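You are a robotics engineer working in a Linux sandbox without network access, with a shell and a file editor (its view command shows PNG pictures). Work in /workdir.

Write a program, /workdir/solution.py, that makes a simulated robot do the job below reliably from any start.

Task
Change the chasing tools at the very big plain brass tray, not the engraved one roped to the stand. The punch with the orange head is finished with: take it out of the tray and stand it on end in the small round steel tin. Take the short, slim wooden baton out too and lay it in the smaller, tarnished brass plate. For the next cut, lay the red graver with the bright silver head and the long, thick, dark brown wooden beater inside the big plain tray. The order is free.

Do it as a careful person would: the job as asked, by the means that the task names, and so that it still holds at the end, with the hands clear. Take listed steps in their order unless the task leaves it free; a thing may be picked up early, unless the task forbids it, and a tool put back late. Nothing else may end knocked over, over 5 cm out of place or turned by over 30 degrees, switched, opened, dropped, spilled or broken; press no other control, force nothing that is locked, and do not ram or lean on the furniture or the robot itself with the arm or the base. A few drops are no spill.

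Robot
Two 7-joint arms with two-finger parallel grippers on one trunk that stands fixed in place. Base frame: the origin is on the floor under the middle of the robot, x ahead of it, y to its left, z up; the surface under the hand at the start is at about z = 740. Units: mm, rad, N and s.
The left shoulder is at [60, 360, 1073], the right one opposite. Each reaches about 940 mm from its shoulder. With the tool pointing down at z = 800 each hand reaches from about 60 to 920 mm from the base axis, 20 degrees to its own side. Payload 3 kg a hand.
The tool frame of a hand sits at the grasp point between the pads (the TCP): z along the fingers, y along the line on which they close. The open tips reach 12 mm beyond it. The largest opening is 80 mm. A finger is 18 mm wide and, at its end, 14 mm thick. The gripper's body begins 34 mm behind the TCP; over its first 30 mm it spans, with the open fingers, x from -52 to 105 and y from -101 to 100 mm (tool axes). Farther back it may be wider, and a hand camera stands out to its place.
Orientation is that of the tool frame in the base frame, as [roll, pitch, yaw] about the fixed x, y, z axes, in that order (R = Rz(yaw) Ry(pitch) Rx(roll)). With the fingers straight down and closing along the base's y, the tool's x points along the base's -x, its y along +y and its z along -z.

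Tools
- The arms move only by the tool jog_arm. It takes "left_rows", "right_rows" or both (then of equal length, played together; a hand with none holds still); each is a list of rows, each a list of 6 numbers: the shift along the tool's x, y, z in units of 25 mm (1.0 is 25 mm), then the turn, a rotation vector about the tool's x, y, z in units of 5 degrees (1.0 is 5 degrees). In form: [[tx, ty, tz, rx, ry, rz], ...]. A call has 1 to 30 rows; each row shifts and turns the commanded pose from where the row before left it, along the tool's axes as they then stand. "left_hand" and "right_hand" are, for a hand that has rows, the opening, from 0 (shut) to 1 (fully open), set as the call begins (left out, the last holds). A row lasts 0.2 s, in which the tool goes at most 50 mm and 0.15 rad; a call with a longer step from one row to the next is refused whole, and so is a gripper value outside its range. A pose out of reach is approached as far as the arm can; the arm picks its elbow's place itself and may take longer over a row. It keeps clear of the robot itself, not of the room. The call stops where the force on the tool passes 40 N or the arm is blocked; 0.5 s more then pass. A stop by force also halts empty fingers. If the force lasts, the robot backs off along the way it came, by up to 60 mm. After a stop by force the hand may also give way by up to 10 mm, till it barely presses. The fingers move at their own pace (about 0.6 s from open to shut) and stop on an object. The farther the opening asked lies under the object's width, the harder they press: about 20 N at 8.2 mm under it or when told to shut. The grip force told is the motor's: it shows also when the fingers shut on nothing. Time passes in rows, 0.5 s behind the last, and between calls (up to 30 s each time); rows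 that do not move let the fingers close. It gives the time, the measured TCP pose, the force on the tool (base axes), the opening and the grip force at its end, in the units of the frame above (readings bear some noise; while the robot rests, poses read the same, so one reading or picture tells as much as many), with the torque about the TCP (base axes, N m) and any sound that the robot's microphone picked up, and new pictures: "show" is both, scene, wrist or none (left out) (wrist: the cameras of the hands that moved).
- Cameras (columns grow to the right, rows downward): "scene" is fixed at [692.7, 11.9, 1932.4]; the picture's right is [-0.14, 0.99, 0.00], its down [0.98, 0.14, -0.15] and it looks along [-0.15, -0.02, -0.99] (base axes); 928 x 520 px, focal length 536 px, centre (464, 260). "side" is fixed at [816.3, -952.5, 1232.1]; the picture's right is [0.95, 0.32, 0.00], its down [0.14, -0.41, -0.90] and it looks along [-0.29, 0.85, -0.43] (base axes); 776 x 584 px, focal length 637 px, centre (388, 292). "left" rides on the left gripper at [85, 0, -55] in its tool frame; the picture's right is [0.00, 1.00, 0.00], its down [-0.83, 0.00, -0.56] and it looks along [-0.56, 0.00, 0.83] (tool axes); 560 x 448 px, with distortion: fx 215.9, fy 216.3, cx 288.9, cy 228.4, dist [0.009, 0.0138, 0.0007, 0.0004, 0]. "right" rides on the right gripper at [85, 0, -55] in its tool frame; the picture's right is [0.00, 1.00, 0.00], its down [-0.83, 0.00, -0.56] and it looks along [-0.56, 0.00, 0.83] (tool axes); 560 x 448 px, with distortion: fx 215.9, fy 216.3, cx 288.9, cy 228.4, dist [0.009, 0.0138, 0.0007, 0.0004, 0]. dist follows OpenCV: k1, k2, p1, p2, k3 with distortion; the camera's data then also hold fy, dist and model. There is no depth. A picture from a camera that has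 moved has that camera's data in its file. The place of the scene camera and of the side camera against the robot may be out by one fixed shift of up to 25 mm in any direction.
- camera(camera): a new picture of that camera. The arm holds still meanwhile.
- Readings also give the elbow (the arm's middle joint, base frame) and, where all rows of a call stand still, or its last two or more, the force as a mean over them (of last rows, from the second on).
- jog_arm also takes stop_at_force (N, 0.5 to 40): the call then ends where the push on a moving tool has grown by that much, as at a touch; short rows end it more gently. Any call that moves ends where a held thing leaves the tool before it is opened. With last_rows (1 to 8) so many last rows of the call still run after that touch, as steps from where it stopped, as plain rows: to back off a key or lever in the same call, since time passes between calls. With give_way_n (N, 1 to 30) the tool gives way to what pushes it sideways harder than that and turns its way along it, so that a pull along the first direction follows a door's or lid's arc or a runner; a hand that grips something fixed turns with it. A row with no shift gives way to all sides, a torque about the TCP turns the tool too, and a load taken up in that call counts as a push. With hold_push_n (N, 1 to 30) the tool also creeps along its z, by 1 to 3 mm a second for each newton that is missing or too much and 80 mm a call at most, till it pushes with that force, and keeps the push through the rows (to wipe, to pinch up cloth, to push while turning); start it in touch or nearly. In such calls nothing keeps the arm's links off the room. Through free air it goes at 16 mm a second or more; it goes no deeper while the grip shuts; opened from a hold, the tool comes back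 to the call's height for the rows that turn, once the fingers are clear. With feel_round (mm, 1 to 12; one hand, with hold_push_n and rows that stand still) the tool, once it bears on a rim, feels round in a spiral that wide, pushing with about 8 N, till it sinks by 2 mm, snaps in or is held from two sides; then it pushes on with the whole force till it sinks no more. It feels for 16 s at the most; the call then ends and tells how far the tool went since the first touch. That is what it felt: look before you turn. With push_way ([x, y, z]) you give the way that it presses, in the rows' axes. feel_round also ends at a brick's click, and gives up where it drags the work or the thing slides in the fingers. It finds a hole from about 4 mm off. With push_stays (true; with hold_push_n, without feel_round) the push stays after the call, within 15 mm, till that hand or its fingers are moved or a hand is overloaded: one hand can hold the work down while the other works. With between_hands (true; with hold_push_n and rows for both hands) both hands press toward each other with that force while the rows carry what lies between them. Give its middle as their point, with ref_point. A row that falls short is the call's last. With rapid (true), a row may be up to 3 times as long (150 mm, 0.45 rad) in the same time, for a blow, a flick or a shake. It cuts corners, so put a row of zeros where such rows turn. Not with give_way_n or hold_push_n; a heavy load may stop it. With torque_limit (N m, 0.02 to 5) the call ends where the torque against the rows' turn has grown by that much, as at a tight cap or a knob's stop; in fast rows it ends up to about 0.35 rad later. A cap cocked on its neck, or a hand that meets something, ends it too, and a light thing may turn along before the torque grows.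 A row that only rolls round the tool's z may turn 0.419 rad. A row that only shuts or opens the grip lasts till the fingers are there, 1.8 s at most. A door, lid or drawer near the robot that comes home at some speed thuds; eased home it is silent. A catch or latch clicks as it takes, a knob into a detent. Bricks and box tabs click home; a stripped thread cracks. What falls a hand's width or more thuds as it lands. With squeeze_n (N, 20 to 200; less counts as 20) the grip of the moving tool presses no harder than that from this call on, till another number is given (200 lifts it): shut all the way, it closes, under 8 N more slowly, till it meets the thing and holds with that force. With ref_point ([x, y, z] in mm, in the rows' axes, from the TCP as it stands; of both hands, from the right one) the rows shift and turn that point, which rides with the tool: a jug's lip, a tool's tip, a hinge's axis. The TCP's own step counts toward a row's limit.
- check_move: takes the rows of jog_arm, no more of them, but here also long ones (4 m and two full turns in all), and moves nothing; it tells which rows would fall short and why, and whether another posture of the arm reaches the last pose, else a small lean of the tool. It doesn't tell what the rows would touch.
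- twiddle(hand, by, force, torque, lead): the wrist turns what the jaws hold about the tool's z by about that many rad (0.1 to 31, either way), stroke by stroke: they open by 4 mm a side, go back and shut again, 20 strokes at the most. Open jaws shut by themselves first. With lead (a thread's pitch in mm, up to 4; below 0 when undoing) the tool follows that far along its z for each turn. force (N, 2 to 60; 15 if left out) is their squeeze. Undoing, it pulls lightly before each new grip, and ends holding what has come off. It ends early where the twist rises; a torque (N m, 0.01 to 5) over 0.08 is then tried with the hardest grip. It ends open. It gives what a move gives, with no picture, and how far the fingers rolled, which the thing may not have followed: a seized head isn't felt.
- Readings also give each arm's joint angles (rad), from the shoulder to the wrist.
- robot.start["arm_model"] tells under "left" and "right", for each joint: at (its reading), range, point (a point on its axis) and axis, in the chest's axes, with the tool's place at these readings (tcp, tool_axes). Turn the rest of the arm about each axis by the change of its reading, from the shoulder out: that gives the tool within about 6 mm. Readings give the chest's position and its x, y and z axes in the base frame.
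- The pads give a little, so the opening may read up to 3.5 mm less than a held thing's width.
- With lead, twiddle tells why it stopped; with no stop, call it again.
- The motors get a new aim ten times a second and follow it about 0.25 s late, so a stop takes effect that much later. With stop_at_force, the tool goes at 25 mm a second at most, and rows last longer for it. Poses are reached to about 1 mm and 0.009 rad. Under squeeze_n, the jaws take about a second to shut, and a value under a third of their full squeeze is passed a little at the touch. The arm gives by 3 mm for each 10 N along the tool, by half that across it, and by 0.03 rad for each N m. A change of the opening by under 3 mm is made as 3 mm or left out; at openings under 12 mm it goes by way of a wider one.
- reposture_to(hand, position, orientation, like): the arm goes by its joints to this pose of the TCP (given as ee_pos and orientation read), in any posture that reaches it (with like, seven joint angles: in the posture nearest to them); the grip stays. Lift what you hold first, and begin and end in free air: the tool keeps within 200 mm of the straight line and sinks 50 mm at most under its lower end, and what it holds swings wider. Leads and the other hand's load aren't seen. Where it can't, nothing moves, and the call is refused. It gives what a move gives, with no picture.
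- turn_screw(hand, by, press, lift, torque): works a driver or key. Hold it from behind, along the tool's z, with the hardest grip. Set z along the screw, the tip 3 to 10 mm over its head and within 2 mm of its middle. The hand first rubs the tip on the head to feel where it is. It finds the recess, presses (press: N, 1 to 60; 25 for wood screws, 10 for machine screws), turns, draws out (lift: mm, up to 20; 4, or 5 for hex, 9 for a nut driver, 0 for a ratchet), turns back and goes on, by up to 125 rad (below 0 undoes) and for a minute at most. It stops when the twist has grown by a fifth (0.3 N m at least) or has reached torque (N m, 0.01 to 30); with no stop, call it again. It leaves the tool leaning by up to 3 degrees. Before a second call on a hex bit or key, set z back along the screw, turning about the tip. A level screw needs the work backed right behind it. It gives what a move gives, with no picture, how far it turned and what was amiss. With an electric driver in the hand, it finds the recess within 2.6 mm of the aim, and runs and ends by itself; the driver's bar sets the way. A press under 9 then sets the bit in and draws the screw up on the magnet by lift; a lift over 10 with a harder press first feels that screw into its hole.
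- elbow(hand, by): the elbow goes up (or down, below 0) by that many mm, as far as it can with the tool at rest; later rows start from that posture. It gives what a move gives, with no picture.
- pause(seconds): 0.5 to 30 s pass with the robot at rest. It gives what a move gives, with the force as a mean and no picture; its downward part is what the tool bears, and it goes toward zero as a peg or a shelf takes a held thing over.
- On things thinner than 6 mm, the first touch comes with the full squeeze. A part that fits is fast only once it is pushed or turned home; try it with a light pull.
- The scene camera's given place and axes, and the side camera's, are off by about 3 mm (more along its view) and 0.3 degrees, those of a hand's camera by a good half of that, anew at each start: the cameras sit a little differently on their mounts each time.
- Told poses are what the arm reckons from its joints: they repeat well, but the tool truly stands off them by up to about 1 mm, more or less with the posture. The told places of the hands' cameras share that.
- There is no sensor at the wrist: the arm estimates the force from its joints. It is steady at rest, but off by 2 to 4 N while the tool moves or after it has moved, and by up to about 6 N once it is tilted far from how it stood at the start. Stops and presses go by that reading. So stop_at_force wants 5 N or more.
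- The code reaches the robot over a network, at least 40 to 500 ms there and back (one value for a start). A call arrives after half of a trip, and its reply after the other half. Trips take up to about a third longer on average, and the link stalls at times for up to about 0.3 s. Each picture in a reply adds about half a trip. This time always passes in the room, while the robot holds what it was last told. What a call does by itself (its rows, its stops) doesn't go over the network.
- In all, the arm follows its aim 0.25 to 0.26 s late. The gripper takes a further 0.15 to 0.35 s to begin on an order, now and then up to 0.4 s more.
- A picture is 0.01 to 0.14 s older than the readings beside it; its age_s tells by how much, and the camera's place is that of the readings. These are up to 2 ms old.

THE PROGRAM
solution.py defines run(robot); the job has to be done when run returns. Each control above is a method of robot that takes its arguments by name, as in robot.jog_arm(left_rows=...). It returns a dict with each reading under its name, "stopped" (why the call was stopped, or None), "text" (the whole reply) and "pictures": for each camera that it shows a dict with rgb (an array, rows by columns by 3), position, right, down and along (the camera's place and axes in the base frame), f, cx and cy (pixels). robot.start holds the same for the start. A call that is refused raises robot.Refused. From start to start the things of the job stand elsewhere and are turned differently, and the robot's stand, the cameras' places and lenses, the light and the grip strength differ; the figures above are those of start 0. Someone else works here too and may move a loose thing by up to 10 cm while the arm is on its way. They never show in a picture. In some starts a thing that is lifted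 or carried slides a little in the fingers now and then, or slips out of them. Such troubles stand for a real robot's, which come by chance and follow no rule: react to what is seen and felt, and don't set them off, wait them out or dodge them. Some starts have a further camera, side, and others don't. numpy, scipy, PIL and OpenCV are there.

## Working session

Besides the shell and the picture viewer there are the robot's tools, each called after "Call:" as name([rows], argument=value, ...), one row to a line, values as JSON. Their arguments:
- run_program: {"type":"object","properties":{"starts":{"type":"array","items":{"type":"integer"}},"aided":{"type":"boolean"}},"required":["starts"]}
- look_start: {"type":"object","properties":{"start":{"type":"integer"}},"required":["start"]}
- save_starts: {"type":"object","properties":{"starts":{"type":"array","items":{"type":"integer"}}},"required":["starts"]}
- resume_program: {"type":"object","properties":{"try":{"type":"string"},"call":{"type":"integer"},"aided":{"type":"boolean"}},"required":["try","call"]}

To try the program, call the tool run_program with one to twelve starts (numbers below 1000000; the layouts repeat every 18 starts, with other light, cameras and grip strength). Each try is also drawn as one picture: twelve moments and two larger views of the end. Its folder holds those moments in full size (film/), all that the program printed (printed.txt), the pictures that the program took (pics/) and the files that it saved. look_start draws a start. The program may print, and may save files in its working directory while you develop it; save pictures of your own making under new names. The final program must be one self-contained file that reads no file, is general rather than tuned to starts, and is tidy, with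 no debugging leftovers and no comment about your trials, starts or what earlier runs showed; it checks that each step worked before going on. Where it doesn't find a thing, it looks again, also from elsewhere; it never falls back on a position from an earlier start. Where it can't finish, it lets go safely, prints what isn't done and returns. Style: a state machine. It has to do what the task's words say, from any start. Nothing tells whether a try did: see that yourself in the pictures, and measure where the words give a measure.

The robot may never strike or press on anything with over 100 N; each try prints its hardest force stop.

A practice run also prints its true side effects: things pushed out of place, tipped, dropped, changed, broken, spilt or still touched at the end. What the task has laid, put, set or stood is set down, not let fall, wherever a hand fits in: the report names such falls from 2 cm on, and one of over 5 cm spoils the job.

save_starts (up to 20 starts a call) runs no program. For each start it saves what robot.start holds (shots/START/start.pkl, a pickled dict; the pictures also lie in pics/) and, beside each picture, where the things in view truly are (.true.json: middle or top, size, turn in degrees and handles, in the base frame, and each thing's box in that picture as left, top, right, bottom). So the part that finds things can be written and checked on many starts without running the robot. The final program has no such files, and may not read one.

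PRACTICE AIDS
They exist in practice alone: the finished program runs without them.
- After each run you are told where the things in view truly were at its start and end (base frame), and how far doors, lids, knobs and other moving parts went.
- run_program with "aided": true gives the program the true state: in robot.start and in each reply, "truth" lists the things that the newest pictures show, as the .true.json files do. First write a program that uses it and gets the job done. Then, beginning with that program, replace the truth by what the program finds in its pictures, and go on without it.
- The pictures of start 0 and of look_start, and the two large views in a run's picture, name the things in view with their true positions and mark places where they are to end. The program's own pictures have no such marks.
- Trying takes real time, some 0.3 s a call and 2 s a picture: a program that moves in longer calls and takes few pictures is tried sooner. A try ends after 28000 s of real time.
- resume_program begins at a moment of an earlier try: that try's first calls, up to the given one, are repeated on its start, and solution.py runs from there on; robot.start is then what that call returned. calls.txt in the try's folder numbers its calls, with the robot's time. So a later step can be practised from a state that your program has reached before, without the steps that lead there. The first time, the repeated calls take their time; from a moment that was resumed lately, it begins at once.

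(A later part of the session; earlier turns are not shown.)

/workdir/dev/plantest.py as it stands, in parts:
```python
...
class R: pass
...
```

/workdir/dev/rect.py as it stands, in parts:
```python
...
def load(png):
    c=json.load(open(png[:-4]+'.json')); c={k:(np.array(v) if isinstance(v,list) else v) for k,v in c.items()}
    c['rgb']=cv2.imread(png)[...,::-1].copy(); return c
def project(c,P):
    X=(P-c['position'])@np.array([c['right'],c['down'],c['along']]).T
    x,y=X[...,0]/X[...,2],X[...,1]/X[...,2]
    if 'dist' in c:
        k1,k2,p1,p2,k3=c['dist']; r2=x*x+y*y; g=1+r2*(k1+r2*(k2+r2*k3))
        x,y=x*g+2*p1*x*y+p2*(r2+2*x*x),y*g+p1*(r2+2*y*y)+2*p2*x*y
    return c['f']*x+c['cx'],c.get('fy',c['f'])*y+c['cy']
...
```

Call:
run_program(starts=[7,10,14,20,22,27], aided=true)

```text
start 7: the program ran to its end; ended at 216 s after 114 calls; force stops 0; side effects: none; picture: runs/012_start7/film.png
truly, at the start (base frame, mm): orange-headed punch middle [488.0, 340.0, 751.0], turned -90.0 degrees; punch tin middle [518.0, 39.0, 775.0], turned -175.0 degrees; short wooden baton middle [560.0, 230.0, 760.0], turned 0.0 degrees; tarnished brass plate middle [489.0, -267.0, 751.0], turned 172.0 degrees; red graver middle [430.0, -29.0, 745.0], turned 0.0 degrees; big blank tray middle [564.0, 340.0, 775.0], turned -90.0 degrees; dark wooden beater middle [826.0, 61.0, 766.0], turned 35.0 degrees
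truly, at the end (base frame, mm): orange-headed punch middle [512.0, 54.0, 785.0], turned -150.0 degrees; punch tin middle [518.0, 39.0, 775.0], turned -175.0 degrees; short wooden baton middle [488.0, -267.0, 758.0], turned 0.0 degrees; tarnished brass plate middle [489.0, -267.0, 751.0], turned 172.0 degrees; red graver middle [607.0, 254.0, 756.0], turned 1.0 degrees; big blank tray middle [564.0, 340.0, 775.0], turned -90.0 degrees; dark wooden beater middle [566.0, 341.0, 770.0], turned 35.0 degrees

start 10: the program ran to its end; ended at 201 s after 113 calls; force stops 0; side effects: none; picture: runs/012_start10/film.png
truly, at the start (base frame, mm): orange-headed punch middle [488.0, 390.0, 751.0], turned -90.0 degrees; punch tin middle [516.0, 99.0, 775.0], turned -81.0 degrees; short wooden baton middle [560.0, 280.0, 760.0], turned 0.0 degrees; tarnished brass plate middle [445.0, -321.0, 751.0], turned -45.0 degrees; red graver middle [430.0, 21.0, 745.0], turned 0.0 degrees; big blank tray middle [564.0, 390.0, 775.0], turned -90.0 degrees; dark wooden beater middle [826.0, 111.0, 766.0], turned 35.0 degrees
truly, at the end (base frame, mm): orange-headed punch middle [454.0, 310.0, 750.0], turned 5.0 degrees; punch tin middle [516.0, 99.0, 775.0], turned -81.0 degrees; short wooden baton middle [444.0, -321.0, 758.0], turned 0.0 degrees; tarnished brass plate middle [445.0, -321.0, 751.0], turned -45.0 degrees; red graver middle [609.0, 302.0, 756.0], turned 0.0 degrees; big blank tray middle [564.0, 390.0, 775.0], turned -90.0 degrees; dark wooden beater middle [565.0, 393.0, 771.0], turned 75.0 degrees
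Not done: the orange-headed punch is not in the steel tin.

start 14: the program ran to its end; ended at 204 s after 115 calls; force stops 0; side effects: none; picture: runs/012_start14/film.png
truly, at the start (base frame, mm): orange-headed punch middle [538.0, 340.0, 751.0], turned -90.0 degrees; punch tin middle [552.0, -17.0, 775.0], turned 125.0 degrees; short wooden baton middle [610.0, 230.0, 760.0], turned 0.0 degrees; tarnished brass plate middle [507.0, -264.0, 751.0], turned -163.0 degrees; red graver middle [480.0, -29.0, 745.0], turned 0.0 degrees; big blank tray middle [614.0, 340.0, 775.0], turned -90.0 degrees; dark wooden beater middle [876.0, 61.0, 766.0], turned 35.0 degrees; black-headed punch middle [902.0, -55.0, 744.0], turned 70.0 degrees; black footed tray middle [896.0, -344.0, 799.0], turned 0.0 degrees; black footed tray middle [897.0, -342.0, 782.0], turned -45.0 degrees; black footed tray middle [898.0, -340.0, 765.0], turned -90.0 degrees
truly, at the end (base frame, mm): orange-headed punch middle [548.0, -1.0, 785.0], turned -157.0 degrees; punch tin middle [552.0, -17.0, 775.0], turned 125.0 degrees; short wooden baton middle [507.0, -263.0, 758.0], turned -1.0 degrees; tarnished brass plate middle [507.0, -264.0, 751.0], turned -162.0 degrees; red graver middle [701.0, 290.0, 757.0], turned -75.0 degrees; big blank tray middle [614.0, 340.0, 775.0], turned -90.0 degrees; dark wooden beater middle [614.0, 341.0, 771.0], turned 45.0 degrees

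start 20: the program ran to its end; ended at 192 s after 112 calls; force stops 0; side effects: none; picture: runs/012_start20/film.png
truly, at the start (base frame, mm): orange-headed punch middle [438.0, 290.0, 751.0], turned -90.0 degrees; punch tin middle [459.0, -63.0, 775.0], turned -166.0 degrees; short wooden baton middle [510.0, 180.0, 760.0], turned 0.0 degrees; tarnished brass plate middle [426.0, -322.0, 751.0], turned 17.0 degrees; red graver middle [380.0, -79.0, 745.0], turned 0.0 degrees; big blank tray middle [514.0, 290.0, 775.0], turned -90.0 degrees; dark wooden beater middle [776.0, 11.0, 766.0], turned 35.0 degrees; black footed tray middle [796.0, -395.0, 799.0], turned 0.0 degrees; power bank middle [661.0, 586.0, 749.0], turned -180.0 degrees; black footed tray middle [797.0, -392.0, 782.0], turned -45.0 degrees; black-headed punch middle [802.0, -106.0, 744.0], turned 70.0 degrees; power bank plug middle [711.0, 586.0, 749.0], turned -178.0 degrees; black footed tray middle [798.0, -390.0, 765.0], turned -90.0 degrees
truly, at the end (base frame, mm): orange-headed punch middle [450.0, -47.0, 786.0], turned -150.0 degrees; punch tin middle [459.0, -63.0, 775.0], turned -166.0 degrees; short wooden baton middle [426.0, -322.0, 758.0], turned 0.0 degrees; tarnished brass plate middle [426.0, -322.0, 751.0], turned 17.0 degrees; red graver middle [595.0, 238.0, 757.0], turned -75.0 degrees; big blank tray middle [514.0, 290.0, 775.0], turned -90.0 degrees; dark wooden beater middle [517.0, 294.0, 771.0], turned 45.0 degrees

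start 22: the program ran to its end; ended at 214 s after 114 calls; force stops 0; side effects: none; picture: runs/012_start22/film.png
truly, at the start (base frame, mm): orange-headed punch middle [488.0, 290.0, 751.0], turned -90.0 degrees; punch tin middle [515.0, -24.0, 775.0], turned 139.0 degrees; short wooden baton middle [560.0, 180.0, 760.0], turned 0.0 degrees; tarnished brass plate middle [454.0, -331.0, 751.0], turned -178.0 degrees; red graver middle [430.0, -79.0, 745.0], turned 0.0 degrees; big blank tray middle [564.0, 290.0, 775.0], turned -90.0 degrees; dark wooden beater middle [826.0, 11.0, 766.0], turned 35.0 degrees; black-headed punch middle [852.0, -106.0, 744.0], turned 70.0 degrees; black footed tray middle [846.0, -395.0, 799.0], turned 0.0 degrees; black footed tray middle [847.0, -392.0, 782.0], turned -45.0 degrees
truly, at the end (base frame, mm): orange-headed punch middle [508.0, -10.0, 785.0], turned -148.0 degrees; punch tin middle [515.0, -24.0, 775.0], turned 139.0 degrees; short wooden baton middle [453.0, -331.0, 758.0], turned -1.0 degrees; tarnished brass plate middle [454.0, -331.0, 751.0], turned -178.0 degrees; red graver middle [637.0, 278.0, 757.0], turned -79.0 degrees; big blank tray middle [565.0, 291.0, 775.0], turned -90.0 degrees; dark wooden beater middle [566.0, 292.0, 770.0], turned 35.0 degrees

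start 27: the program ran to its end; ended at 210 s after 113 calls; force stops 0; side effects: none; picture: runs/012_start27/film.png
truly, at the start (base frame, mm): orange-headed punch middle [488.0, 340.0, 751.0], turned -90.0 degrees; punch tin middle [548.0, -9.0, 775.0], turned 69.0 degrees; short wooden baton middle [560.0, 230.0, 760.0], turned 0.0 degrees; tarnished brass plate middle [478.0, -411.0, 751.0], turned 95.0 degrees; red graver middle [430.0, -29.0, 745.0], turned 0.0 degrees; big blank tray middle [564.0, 340.0, 775.0], turned -90.0 degrees; dark wooden beater middle [826.0, 61.0, 766.0], turned 35.0 degrees; power bank middle [711.0, 636.0, 749.0], turned -180.0 degrees
truly, at the end (base frame, mm): orange-headed punch middle [540.0, 5.0, 785.0], turned -151.0 degrees; punch tin middle [548.0, -9.0, 775.0], turned 69.0 degrees; short wooden baton middle [479.0, -410.0, 758.0], turned -60.0 degrees; tarnished brass plate middle [478.0, -411.0, 751.0], turned 95.0 degrees; red graver middle [624.0, 329.0, 757.0], turned -57.0 degrees; big blank tray middle [564.0, 340.0, 775.0], turned -90.0 degrees; dark wooden beater middle [565.0, 341.0, 771.0], turned 44.0 degrees
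```

```bash
cd /workdir; sed -n 9,24p runs/012_start10/trace.txt | cut -c1-210; grep -h "touch" runs/012*/trace.txt | cut -c10-42 | paste - - - -; grep -h "moved" runs/012*/trace.txt | egrep "tin|plate|tray"; python3 - <<'E'
import pickle,cv2,numpy as np,sys
sys.path.insert(0,'dev')
L=pickle.load(open('runs/012_start20/log.pkl','rb'))
ims=[]
for i,e in enumerate(L[:20]):
    im=cv2.imdecode(np.frombuffer(e['pic']['png'],np.uint8),1); cv2.putText(im,f"{i} {e['state']} {e['rod']}",(5,440),0,0.7,(0,0,255),2); ims.append(cv2.resize(im,None,fx=0.68,fy=0.68,interpolation=cv2.INTER_AREA))
cv2.imwrite('v/m.png',np.vstack([np.hstack(ims[i:i+5]) for i in range(0,20,5)]))
E
```

```text
[  54.8] CONFIRM short baton left at [ 453.1 -320.8  815. ] y0 p-0 w41.8 q[ 1.   1.1  0.1  0.9 -0.1  1.1  1.1]
      moved short wooden baton ((444.0, -320.0, 880.0), 0.0, 3) -> ((444.0, -321.0, 758.0), 0.0, 0)
[  56.1] CHOOSE short baton left at [ 452.  -320.5  939.7] y0 p-0 w79.7 q[ 1.   1.   0.2  0.9 -0.1  1.3  1.1]
[  56.1] APPROACH orange-headed punch left at [ 452.  -320.5  939.7] y0 p-0 w79.7 q[ 1.   1.   0.2  0.9 -0.1  1.3  1.1]
[  67.8] GRASP orange-headed punch left at [475.7 390.6 839. ] y-180 p0 w79.7 q[ 0.   0.1 -0.1  2.7  0.   0.4 -3.2] Grasp(hand='left', along=-12, flip=180, pitch=0, roll=0, skew=0, cost=0.0) stage True
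[  79.3] CARRY orange-headed punch left at [475.8 389.6 784.3] y-180 p0 w10.3 q[-0.   0.3 -0.   2.6  0.   0.2 -3.2]
      moved orange-headed punch ((488.0, 390.0, 751.0), -90.0, 89) -> ((537.0, 351.0, 871.0), 56.0, 89)
[  86.7] SET_DOWN orange-headed punch left at [547.4 343.2 879.3] y-34 p-0 w10.3 q[ 0.1  0.2 -0.1  2.4  0.   0.5 -0.6]
[  94.8] touch 0.5 orange-headed punch left at [547.7 343.  762.4] y-34 p0 w10.6 q[ 0.1  0.5 -0.1  2.4  0.1  0.3 -0.6]
[  98.6] CONFIRM orange-headed punch left at [547.3 343.3 811.8] y-34 p0 w16.6 q[ 0.2  0.3 -0.1  2.4  0.1  0.4 -0.6]
      moved orange-headed punch ((537.0, 351.0, 871.0), 56.0, 89) -> ((454.0, 310.0, 750.0), 5.0, 87)
[ 100.0] CHOOSE orange-headed punch left at [547.5 342.9 940. ] y-34 p0 w79.9 q[ 0.2  0.  -0.1  2.4  0.   0.7 -0.6]
[ 100.0] APPROACH dark beater left at [547.5 342.9 940. ] y-34 p0 w79.9 q[ 0.2  0.  -0.1  2.4  0.   0.7 -0.6]
[ 115.6] GRASP dark beater left at [834.1 117.1 850.7] y-145 p-31 w79.9 q[ 0.4  1.  -0.   1.2 -0.6  0.7 -1.7] Grasp(hand='left', along=10, flip=180, pitch=-31, roll=0, skew=0, cost=0.0) stage False
[ 124.9] CARRY dark beater left at [834.  116.7 794.8] y-145 p-31 w48.0 q[ 0.4  1.1 -0.1  1.1 -0.6  0.7 -1.7]
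      moved dark wooden beater ((826.0, 111.0, 766.0), 35.0, 0) -> ((564.0, 393.0, 891.0), 74.0, 0)
touch 0.0 short baton left at [ 4	touch 0.5 orange-headed punch lef	touch 2.0 dark beater left at [56	touch -0.2 red graver left at [61
touch 0.3 short baton left at [ 5	touch -2.0 orange-headed punch ri	touch 0.3 dark beater left at [56	touch -0.7 red graver left at [66
touch 1.0 short baton right at [ 	touch -2.8 orange-headed punch ri	touch 5.2 dark beater left at [52	touch 0.1 red graver left at [577
touch 1.0 short baton right at [ 	touch -2.8 orange-headed punch ri	touch 0.0 dark beater right at [5	touch -1.1 red graver left at [64
touch 1.7 short baton right at [ 	touch -1.6 orange-headed punch ri	touch 0.0 dark beater left at [57	touch -0.5 red graver left at [64
touch 1.1 short baton left at [ 4	touch -2.4 orange-headed punch ri	touch -0.4 dark beater left at [5	touch -0.2 red graver left at [61
```

View /workdir/v/m.png

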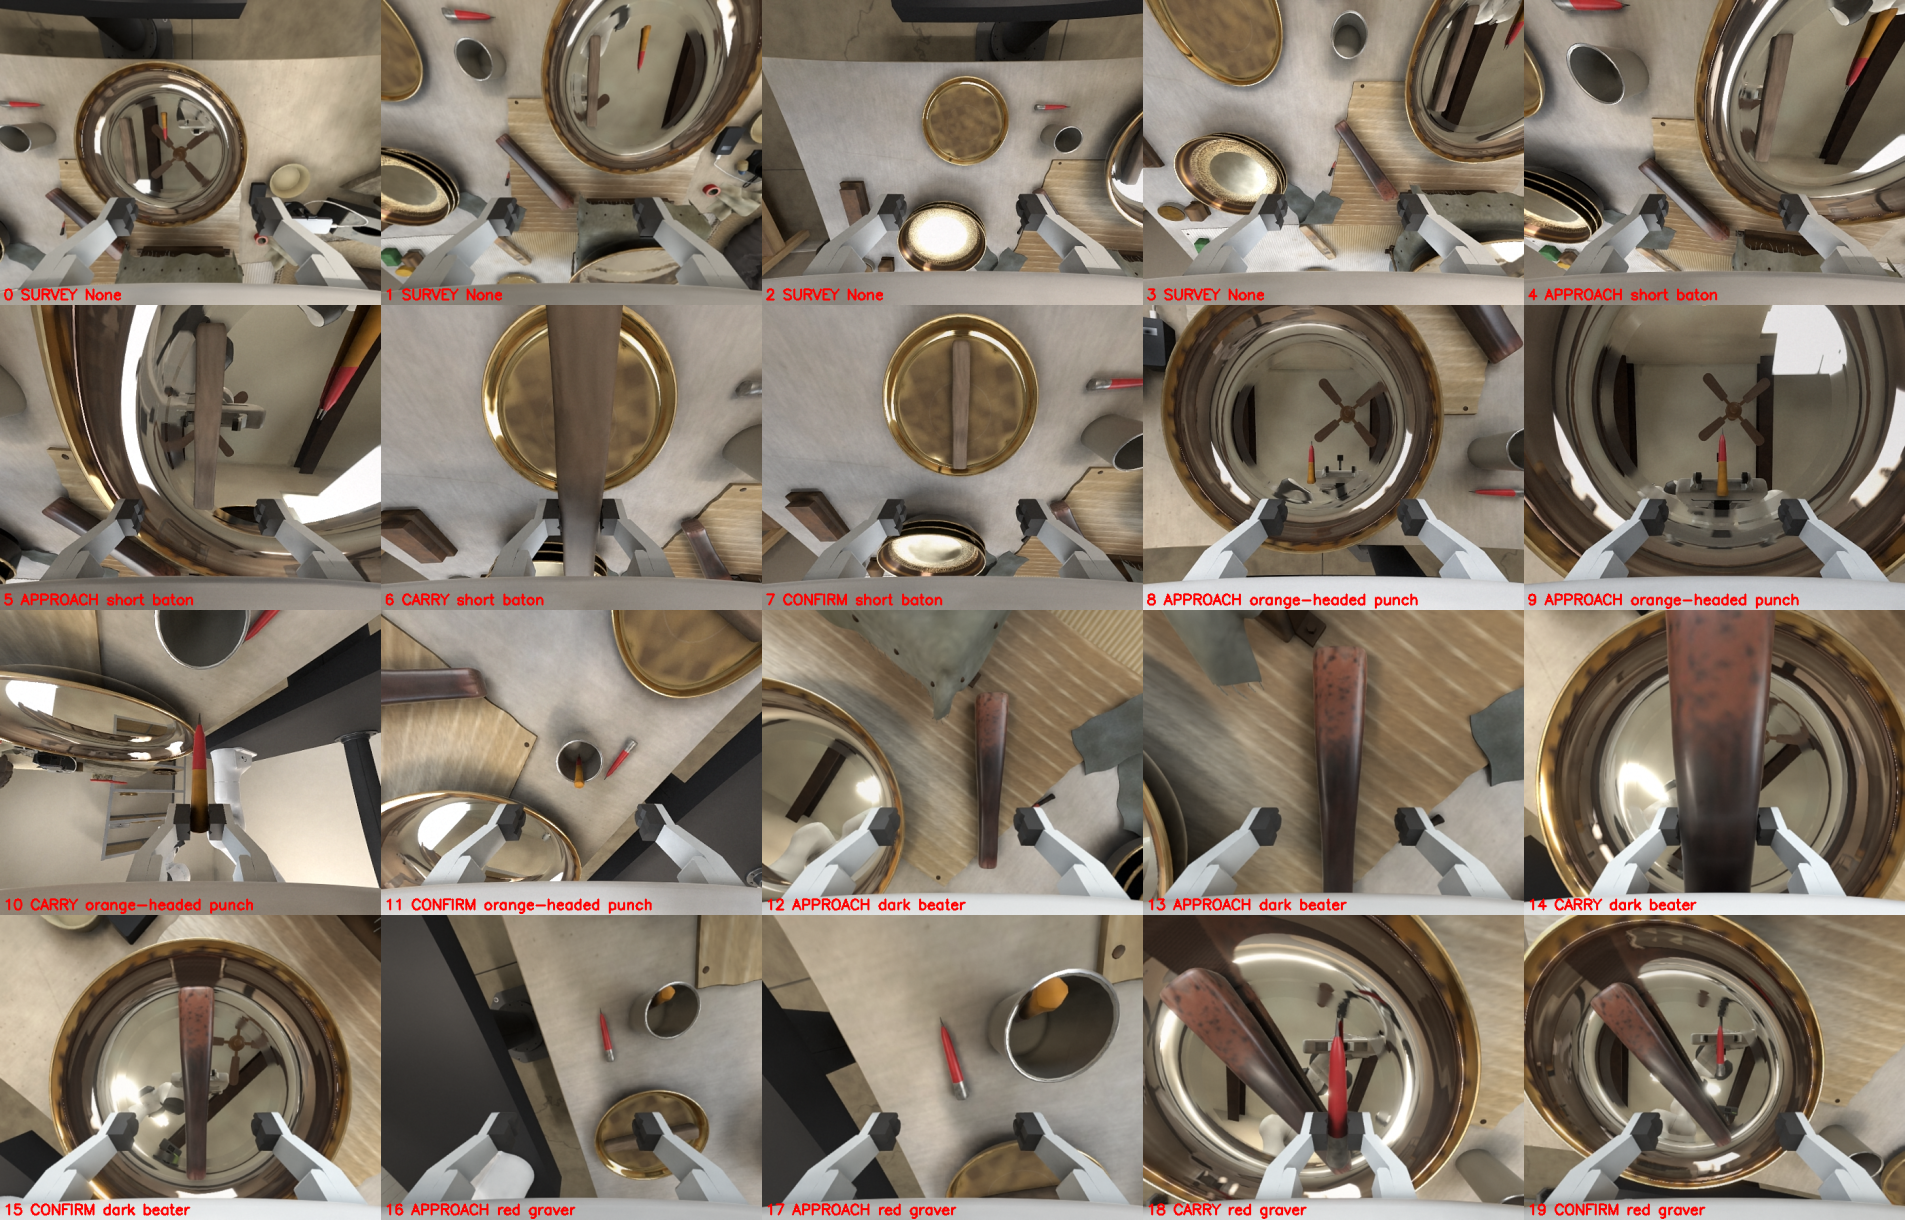

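```bash
cd /workdir; cat > dev/data.py <<'E'
import pickle,cv2,glob,numpy as np,sys
sys.path.insert(0,'dev')
def logs(pat='runs/*/log.pkl'):
    for f in sorted(glob.glob(pat)):
        try: L=pickle.load(open(f,'rb'))
        except Exception: continue
        for e in L: e['run']=f.split('/')[1]
        yield f.split('/')[1],L
def pic(e):
    p=dict(e['pic']); p['rgb']=cv2.imdecode(np.frombuffer(p['png'],np.uint8),1)[...,::-1].copy(); return p
def T(e,name):
    for t in e['truth']:
        if t['name']==name: return t
E
cat > dev/t2.py <<'E'
from data import *
from rect import project
np.set_printoptions(precision=2,suppress=True,linewidth=200)
def hd(y): return np.array([np.cos(np.radians(y)),np.sin(np.radians(y)),0])
def samp(p,P):
    u,v=project(p,np.array(P,float)); ok=(u>1)&(u<558)&(v>1)&(v<280)
    if ok.sum()<3: return None
    c=p['rgb'][np.rint(v[ok]).astype(int),np.rint(u[ok]).astype(int)].astype(float)+2
    l=np.log(c); return np.median(np.c_[l[:,0]-l[:,1],l[:,1]-l[:,2],l[:,1]],0)
parts={'baton':('short wooden baton',0,-80,80,8),'bdark':('dark wooden beater',0,-120,40,10),'bred':('dark wooden beater',0,95,150,18),'orange':('orange-headed punch',90,-36,-8,2),'pred':('orange-headed punch',90,6,20,2),'gred':('red graver',90,-18,18,2),'silver':('red graver',90,-44,-29,3)}
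print(' '*22+''.join(f'{k:19s}' for k in list(parts)+['plate','table','hand']))
for run,L in logs():
    for i in (0,2):
        e0=L[i]; row=[]
        for k,(n,o,a,b,dz) in parts.items():
            r=[]
            for e in L[i:i+2]:
                t=T(e,n)
                if t: 
                    s=samp(pic(e),np.array(t['centre'])+[0,0,dz]+np.linspace(a,b,20)[:,None]*hd(t['yaw']+o))
                    if s is not None: r.append(s)
            row.append(np.mean(r,0) if r else np.zeros(3))
        p=pic(e0); t=T(e0,'tarnished brass plate')
        g=np.stack(np.meshgrid(np.linspace(-60,60,9),np.linspace(-60,60,9),[0]),-1).reshape(-1,3)
        s=t and samp(p,np.array(t['centre'])+g); row.append(s if s is not None else np.zeros(3))
        t=T(L[1],'red graver') or T(L[2],'red graver'); s=samp(p,np.array(t['centre'])+g*[.4,1,1]+[0,40,0]); row.append(s if s is not None else np.zeros(3))
        l=np.log(p['rgb'][425:445,200:360].reshape(-1,3)+2.); row.append(np.median(np.c_[l[:,0]-l[:,1],l[:,1]-l[:,2],l[:,1]],0))
        print(f"{run:14s}{e0['hand']:6s}",' '.join('%5.2f%6.2f%5.1f |'%tuple(r) for r in row))
E
python3 dev/t2.py
```

```text
                      baton              bdark              bred               orange             pred               gred               silver             plate              table              hand               
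006_start0    left    0.13  0.14  4.8 | -0.02 -0.06  5.3 |  0.00  0.00  0.0 |  0.33  0.73  5.0 |  0.79 -0.02  4.4 |  0.79 -0.04  4.5 | -0.00 -0.01  5.5 |  0.00  0.00  0.0 |  0.07  0.10  5.1 |  0.03  0.03  5.3 |
006_start0    right   0.12  0.13  4.9 |  0.05 -0.03  4.6 |  0.00  0.00  0.0 |  0.37  0.90  4.9 |  1.06 -0.04  4.2 |  0.94 -0.01  4.4 |  0.03  0.05  5.1 |  0.19  0.31  4.7 |  0.07  0.10  5.1 |  0.03  0.04  5.2 |
008_start1    left    0.12  0.17  4.5 | -0.03 -0.04  4.8 |  0.00  0.00  0.0 |  0.33  0.85  4.6 |  0.90  0.01  4.1 |  1.14 -0.01  3.9 |  0.00  0.05  4.6 |  0.00  0.00  0.0 |  0.04  0.11  4.9 | -0.01  0.04  5.0 |
008_start1    right   0.16  0.18  4.6 |  0.12  0.03  4.1 |  0.41  0.18  4.1 |  0.35  0.84  4.6 |  0.63  0.14  4.3 |  1.00  0.03  4.2 |  0.05  0.08  5.0 |  0.21  0.37  4.5 |  0.08  0.13  5.1 |  0.04  0.07  5.1 |
008_start2    left    0.15  0.13  4.6 |  0.00 -0.08  4.8 |  0.00  0.00  0.0 |  0.37  0.82  4.7 |  1.03 -0.07  4.1 |  0.98 -0.07  4.0 |  0.41 -0.04  4.8 |  0.00  0.00  0.0 |  0.08  0.09  5.0 |  0.03  0.01  5.0 |
008_start2    right   0.16  0.14  4.8 |  0.16  0.02  4.2 |  0.45  0.20  4.2 |  0.00  0.00  0.0 |  1.17  0.00  3.9 |  1.02  0.07  4.1 |  0.07  0.07  5.0 |  0.23  0.33  4.6 |  0.12  0.13  5.0 |  0.07  0.06  5.1 |
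008_start3    left    0.18  0.19  4.7 |  0.03 -0.01  5.2 |  0.00  0.00  0.0 |  0.38  0.82  4.9 |  0.91  0.01  4.3 |  1.02  0.01  4.3 |  0.06  0.06  4.8 |  0.00  0.00  0.0 |  0.10  0.13  5.1 |  0.06  0.08  5.2 |
008_start3    right   0.10  0.11  5.0 |  0.09 -0.01  4.5 |  0.00  0.00  0.0 |  0.33  0.77  5.0 |  0.76  0.02  4.6 |  0.89 -0.01  4.5 |  0.00  0.05  5.1 |  0.18  0.31  4.7 |  0.04  0.09  5.3 |  0.01  0.04  5.2 |
008_start4    left    0.15  0.16  4.8 | -0.00 -0.04  5.1 |  0.00  0.00  0.0 |  0.37  0.84  4.9 |  0.92 -0.02  4.3 |  0.88 -0.02  4.5 |  0.10  0.02  5.2 |  0.00  0.00  0.0 |  0.08  0.11  5.1 |  0.03  0.04  5.3 |
008_start4    right   0.13  0.13  4.8 |  0.12  0.01  4.2 |  0.00  0.00  0.0 |  0.40  0.93  4.6 |  1.06 -0.02  4.0 |  0.91 -0.02  4.4 |  0.02  0.03  5.1 |  0.20  0.34  4.6 |  0.08  0.12  5.0 |  0.03  0.06  5.2 |
008_start5    left    0.14  0.13  4.6 | -0.01 -0.08  4.9 |  0.00  0.00  0.0 |  0.36  0.85  4.7 |  1.02 -0.07  4.1 |  1.15 -0.06  4.0 |  0.01 -0.01  4.7 |  0.00  0.00  0.0 |  0.05  0.07  4.9 |  0.02  0.01  5.0 |
008_start5    right   0.16  0.18  4.8 |  0.15  0.03  4.2 |  0.43  0.20  4.3 |  0.00  0.00  0.0 |  0.00  0.00  0.0 |  0.98 -0.02  4.3 |  0.03  0.06  4.9 |  0.20  0.34  4.6 |  0.07  0.11  5.1 |  0.04  0.06  5.1 |
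008_start6    left    0.13  0.15  4.7 | -0.03 -0.07  5.0 |  0.00  0.00  0.0 |  0.33  0.82  4.9 |  0.97 -0.05  4.2 |  1.07 -0.04  4.1 | -0.02 -0.01  5.1 |  0.00  0.00  0.0 |  0.05  0.10  5.1 |  0.00  0.02  5.2 |
008_start6    right   0.17  0.18  4.8 |  0.12  0.02  4.5 |  0.39  0.16  4.5 |  0.42  0.92  4.8 |  1.08  0.02  4.2 |  0.89  0.02  4.5 |  0.05  0.05  5.1 |  0.23  0.36  4.6 |  0.11  0.14  5.1 |  0.07  0.08  5.2 |
012_start10   left    0.16  0.16  4.6 |  0.03 -0.03  4.9 |  0.00  0.00  0.0 |  0.36  0.79  4.9 |  0.81 -0.02  4.4 |  1.03 -0.02  4.1 |  0.12  0.04  4.7 |  0.00  0.00  0.0 |  0.09  0.11  4.9 |  0.05  0.05  5.3 |
012_start10   right   0.14  0.15  4.7 |  0.18  0.05  4.0 |  0.00  0.00  0.0 |  0.00  0.00  0.0 |  0.00  0.00  0.0 |  1.02 -0.01  4.1 |  0.03  0.07  4.8 |  0.19  0.32  4.5 |  0.07  0.10  4.9 |  0.03  0.05  5.1 |
012_start14   left    0.15  0.16  4.6 |  0.01 -0.02  5.0 |  0.00  0.00  0.0 |  0.37  0.83  4.7 |  0.88 -0.02  4.2 |  0.87 -0.01  4.2 |  0.03  0.04  4.7 |  0.00  0.00  0.0 |  0.08  0.12  4.9 |  0.03  0.04  5.2 |
012_start14   right   0.14  0.17  4.6 |  0.16  0.05  4.1 |  0.00  0.00  0.0 |  0.39  0.83  4.6 |  0.91  0.02  4.0 |  0.92  0.01  4.3 |  0.02  0.05  5.0 |  0.19  0.35  4.6 |  0.07  0.13  5.0 |  0.02  0.05  5.1 |
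012_start20   left    0.16  0.19  4.6 |  0.01 -0.02  4.8 |  0.00  0.00  0.0 |  0.37  0.88  4.8 |  1.00 -0.02  4.2 |  1.08 -0.01  4.1 |  0.05  0.06  4.8 |  0.00  0.00  0.0 |  0.09  0.14  5.0 |  0.04  0.05  5.2 |
012_start20   right   0.14  0.14  4.7 |  0.13  0.03  4.3 |  0.42  0.20  4.3 |  0.00  0.00  0.0 |  1.12 -0.02  3.9 |  0.93 -0.01  4.2 |  0.05  0.07  4.8 |  0.21  0.34  4.5 |  0.09  0.13  4.9 |  0.05  0.05  5.1 |
012_start22   left    0.15  0.14  4.7 |  0.00 -0.05  5.1 |  0.00  0.00  0.0 |  0.36  0.78  4.9 |  0.86 -0.02  4.4 |  0.88 -0.03  4.5 |  0.30 -0.00  5.0 |  0.00  0.00  0.0 |  0.08  0.09  5.0 |  0.03  0.03  5.1 |
012_start22   right   0.13  0.13  4.8 |  0.11  0.01  4.4 |  0.00  0.00  0.0 |  0.41  0.94  4.6 |  1.07 -0.03  4.0 |  0.96 -0.01  4.3 |  0.03  0.04  5.1 |  0.21  0.34  4.6 |  0.08  0.11  5.0 |  0.04  0.05  5.2 |
012_start27   left    0.17  0.18  4.7 |  0.03 -0.03  5.0 |  0.00  0.00  0.0 |  0.37  0.82  4.9 |  0.88  0.01  4.4 |  0.92 -0.01  4.3 |  0.09  0.03  5.0 |  0.00  0.00  0.0 |  0.09  0.12  5.1 |  0.06  0.06  5.3 |
012_start27   right   0.14  0.16  4.8 |  0.14  0.03  4.2 |  0.00  0.00  0.0 |  0.00  0.00  0.0 |  0.00  0.00  0.0 |  0.88 -0.02  4.5 |  0.01  0.03  5.1 |  0.19  0.33  4.7 |  0.05  0.11  5.2 |  0.02  0.05  5.3 |
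012_start7    left    0.16  0.18  4.7 |  0.01 -0.02  5.0 |  0.00  0.00  0.0 |  0.38  0.89  4.7 |  0.95 -0.00  4.2 |  0.86 -0.01  4.4 |  0.02  0.03  5.1 |  0.00  0.00  0.0 |  0.08  0.12  5.0 |  0.04  0.06  5.2 |
012_start7    right   0.16  0.17  4.7 |  0.18  0.04  4.2 |  0.00  0.00  0.0 |  0.00  0.00  0.0 |  0.00  0.00  0.0 |  0.92 -0.01  4.4 |  0.04  0.05  5.0 |  0.21  0.34  4.6 |  0.08  0.11  5.0 |  0.05  0.06  5.2 |
```

```bash
cd /workdir; cat > dev/t3.py <<'E'
from data import *
from rect import project
def hd(y): return np.array([np.cos(np.radians(y)),np.sin(np.radians(y)),0])
def col(p,white):
    l=np.log(cv2.GaussianBlur(p['rgb'].astype('f4'),(0,0),0.8)+4)-white
    return np.dstack([l[...,0]-l[...,1],l[...,1]-l[...,2],l[...,1]-np.median(l[:280,:,1])])
def samp(p,c,P):
    P=np.array(P,float); u,v=project(p,P); ok=(u>1)&(u<558)&(v>1)&(v<280)&((P-p['position'])@p['along']>50)
    return c[np.rint(v[ok]).astype(int),np.rint(u[ok]).astype(int)]
rng=np.random.default_rng(0)
parts={'baton':('short wooden baton',0,-85,85,7,8),'bdark':('dark wooden beater',0,-130,30,10,12),'bred':('dark wooden beater',0,85,150,18,18),'orange':('orange-headed punch',90,-38,-5,2,2.5),'pred':('orange-headed punch',90,5,20,2,1.5),'gred':('red graver',90,-18,20,2,2.5),'silver':('red graver',90,-45,-29,3,4),'black':('black-headed punch',90,-30,30,2,2)}
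S={k:[] for k in list(parts)+['plate','floor','wall','mat','table','tin']}
for run,L in logs():
    s0=int(run.split('start')[1]); W={}
    for h in ('left','right'):
        im=cv2.imread(f'runs/{run}/pics/000_{h}.png')[...,::-1]; w=np.median(np.log(im[425:445,200:360].reshape(-1,3)+4.),0); W[h]=(w-w[1]).astype('f4')
    first={}
    for e in L:
        if e['hold']: continue
        p=pic(e); c=col(p,W[e['hand']])
        for k,(n,o,a,b,dz,w) in parts.items():
            t=T(e,n)
            if not t: continue
            first.setdefault(n,t['centre'])
            if o and np.abs(np.array(first[n])-t['centre']).max()>2: continue
            if n=='dark wooden beater' or True:
                S[k].append(samp(p,c,np.array(t['centre'])+[0,0,dz]+rng.uniform(a,b,(40,1))*hd(t['yaw']+o)+rng.uniform(-w,w,(40,1))*hd(t['yaw']+o+90)))
        def ring(n,r0,r1,z):
            t=T(e,n)
            if not t: return np.zeros((0,3))
            th=rng.uniform(0,6.3,60); r=rng.uniform(r0,r1,60); return samp(p,c,np.c_[t['centre'][0]+r*np.cos(th),t['centre'][1]+r*np.sin(th),th*0+z])
        S['plate'].append(ring('tarnished brass plate',30,100,747)); S['floor'].append(ring('big blank tray',20,160,750)); S['wall'].append(ring('big blank tray',185,215,785)); S['tin'].append(ring('punch tin',0,26,810))
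        S['table'].append(ring('tarnished brass plate',135,160,740))
        t=T(e,'big blank tray')
        if t: S['mat'].append(samp(p,c,np.array([t['centre'][0]+200,t['centre'][1]-200,746])+rng.uniform(-30,30,(40,3))*[1,1,0]))
ims=[]
for k,v in S.items():
    v=np.vstack(v); big=k in('orange','pred','gred','black','bred'); R=(-0.3,1.7) if big else (-0.2,0.5)
    H=np.histogram2d(v[:,1],v[:,0],bins=100,range=[R,R])[0]; im=cv2.applyColorMap(cv2.resize((255*(H/H.max())**0.5).astype('u1')[::-1],(300,300),interpolation=0),cv2.COLORMAP_HOT)
    for t in np.arange(0,R[1],0.5 if big else 0.1):
        x=int((t-R[0])/(R[1]-R[0])*300); cv2.line(im,(x,0),(x,300),(90,90,0)); cv2.line(im,(0,299-x),(300,299-x),(90,90,0)); cv2.putText(im,'%.1f'%t,(x,295),0,0.35,(255,255,255)); cv2.putText(im,'%.1f'%t,(0,297-x),0,0.35,(255,255,255))
    cv2.putText(im,k+' L %.1f %.1f %.1f'%tuple(np.percentile(v[:,2],[5,50,95])),(30,15),0,0.5,(0,255,0)); ims.append(im)
ims.append(ims[0]*0)
cv2.imwrite('v/m.png',np.vstack([np.hstack(ims[i:i+5]) for i in (0,5,10)]))
E
python3 dev/t3.py
```

```text
(no output)
```

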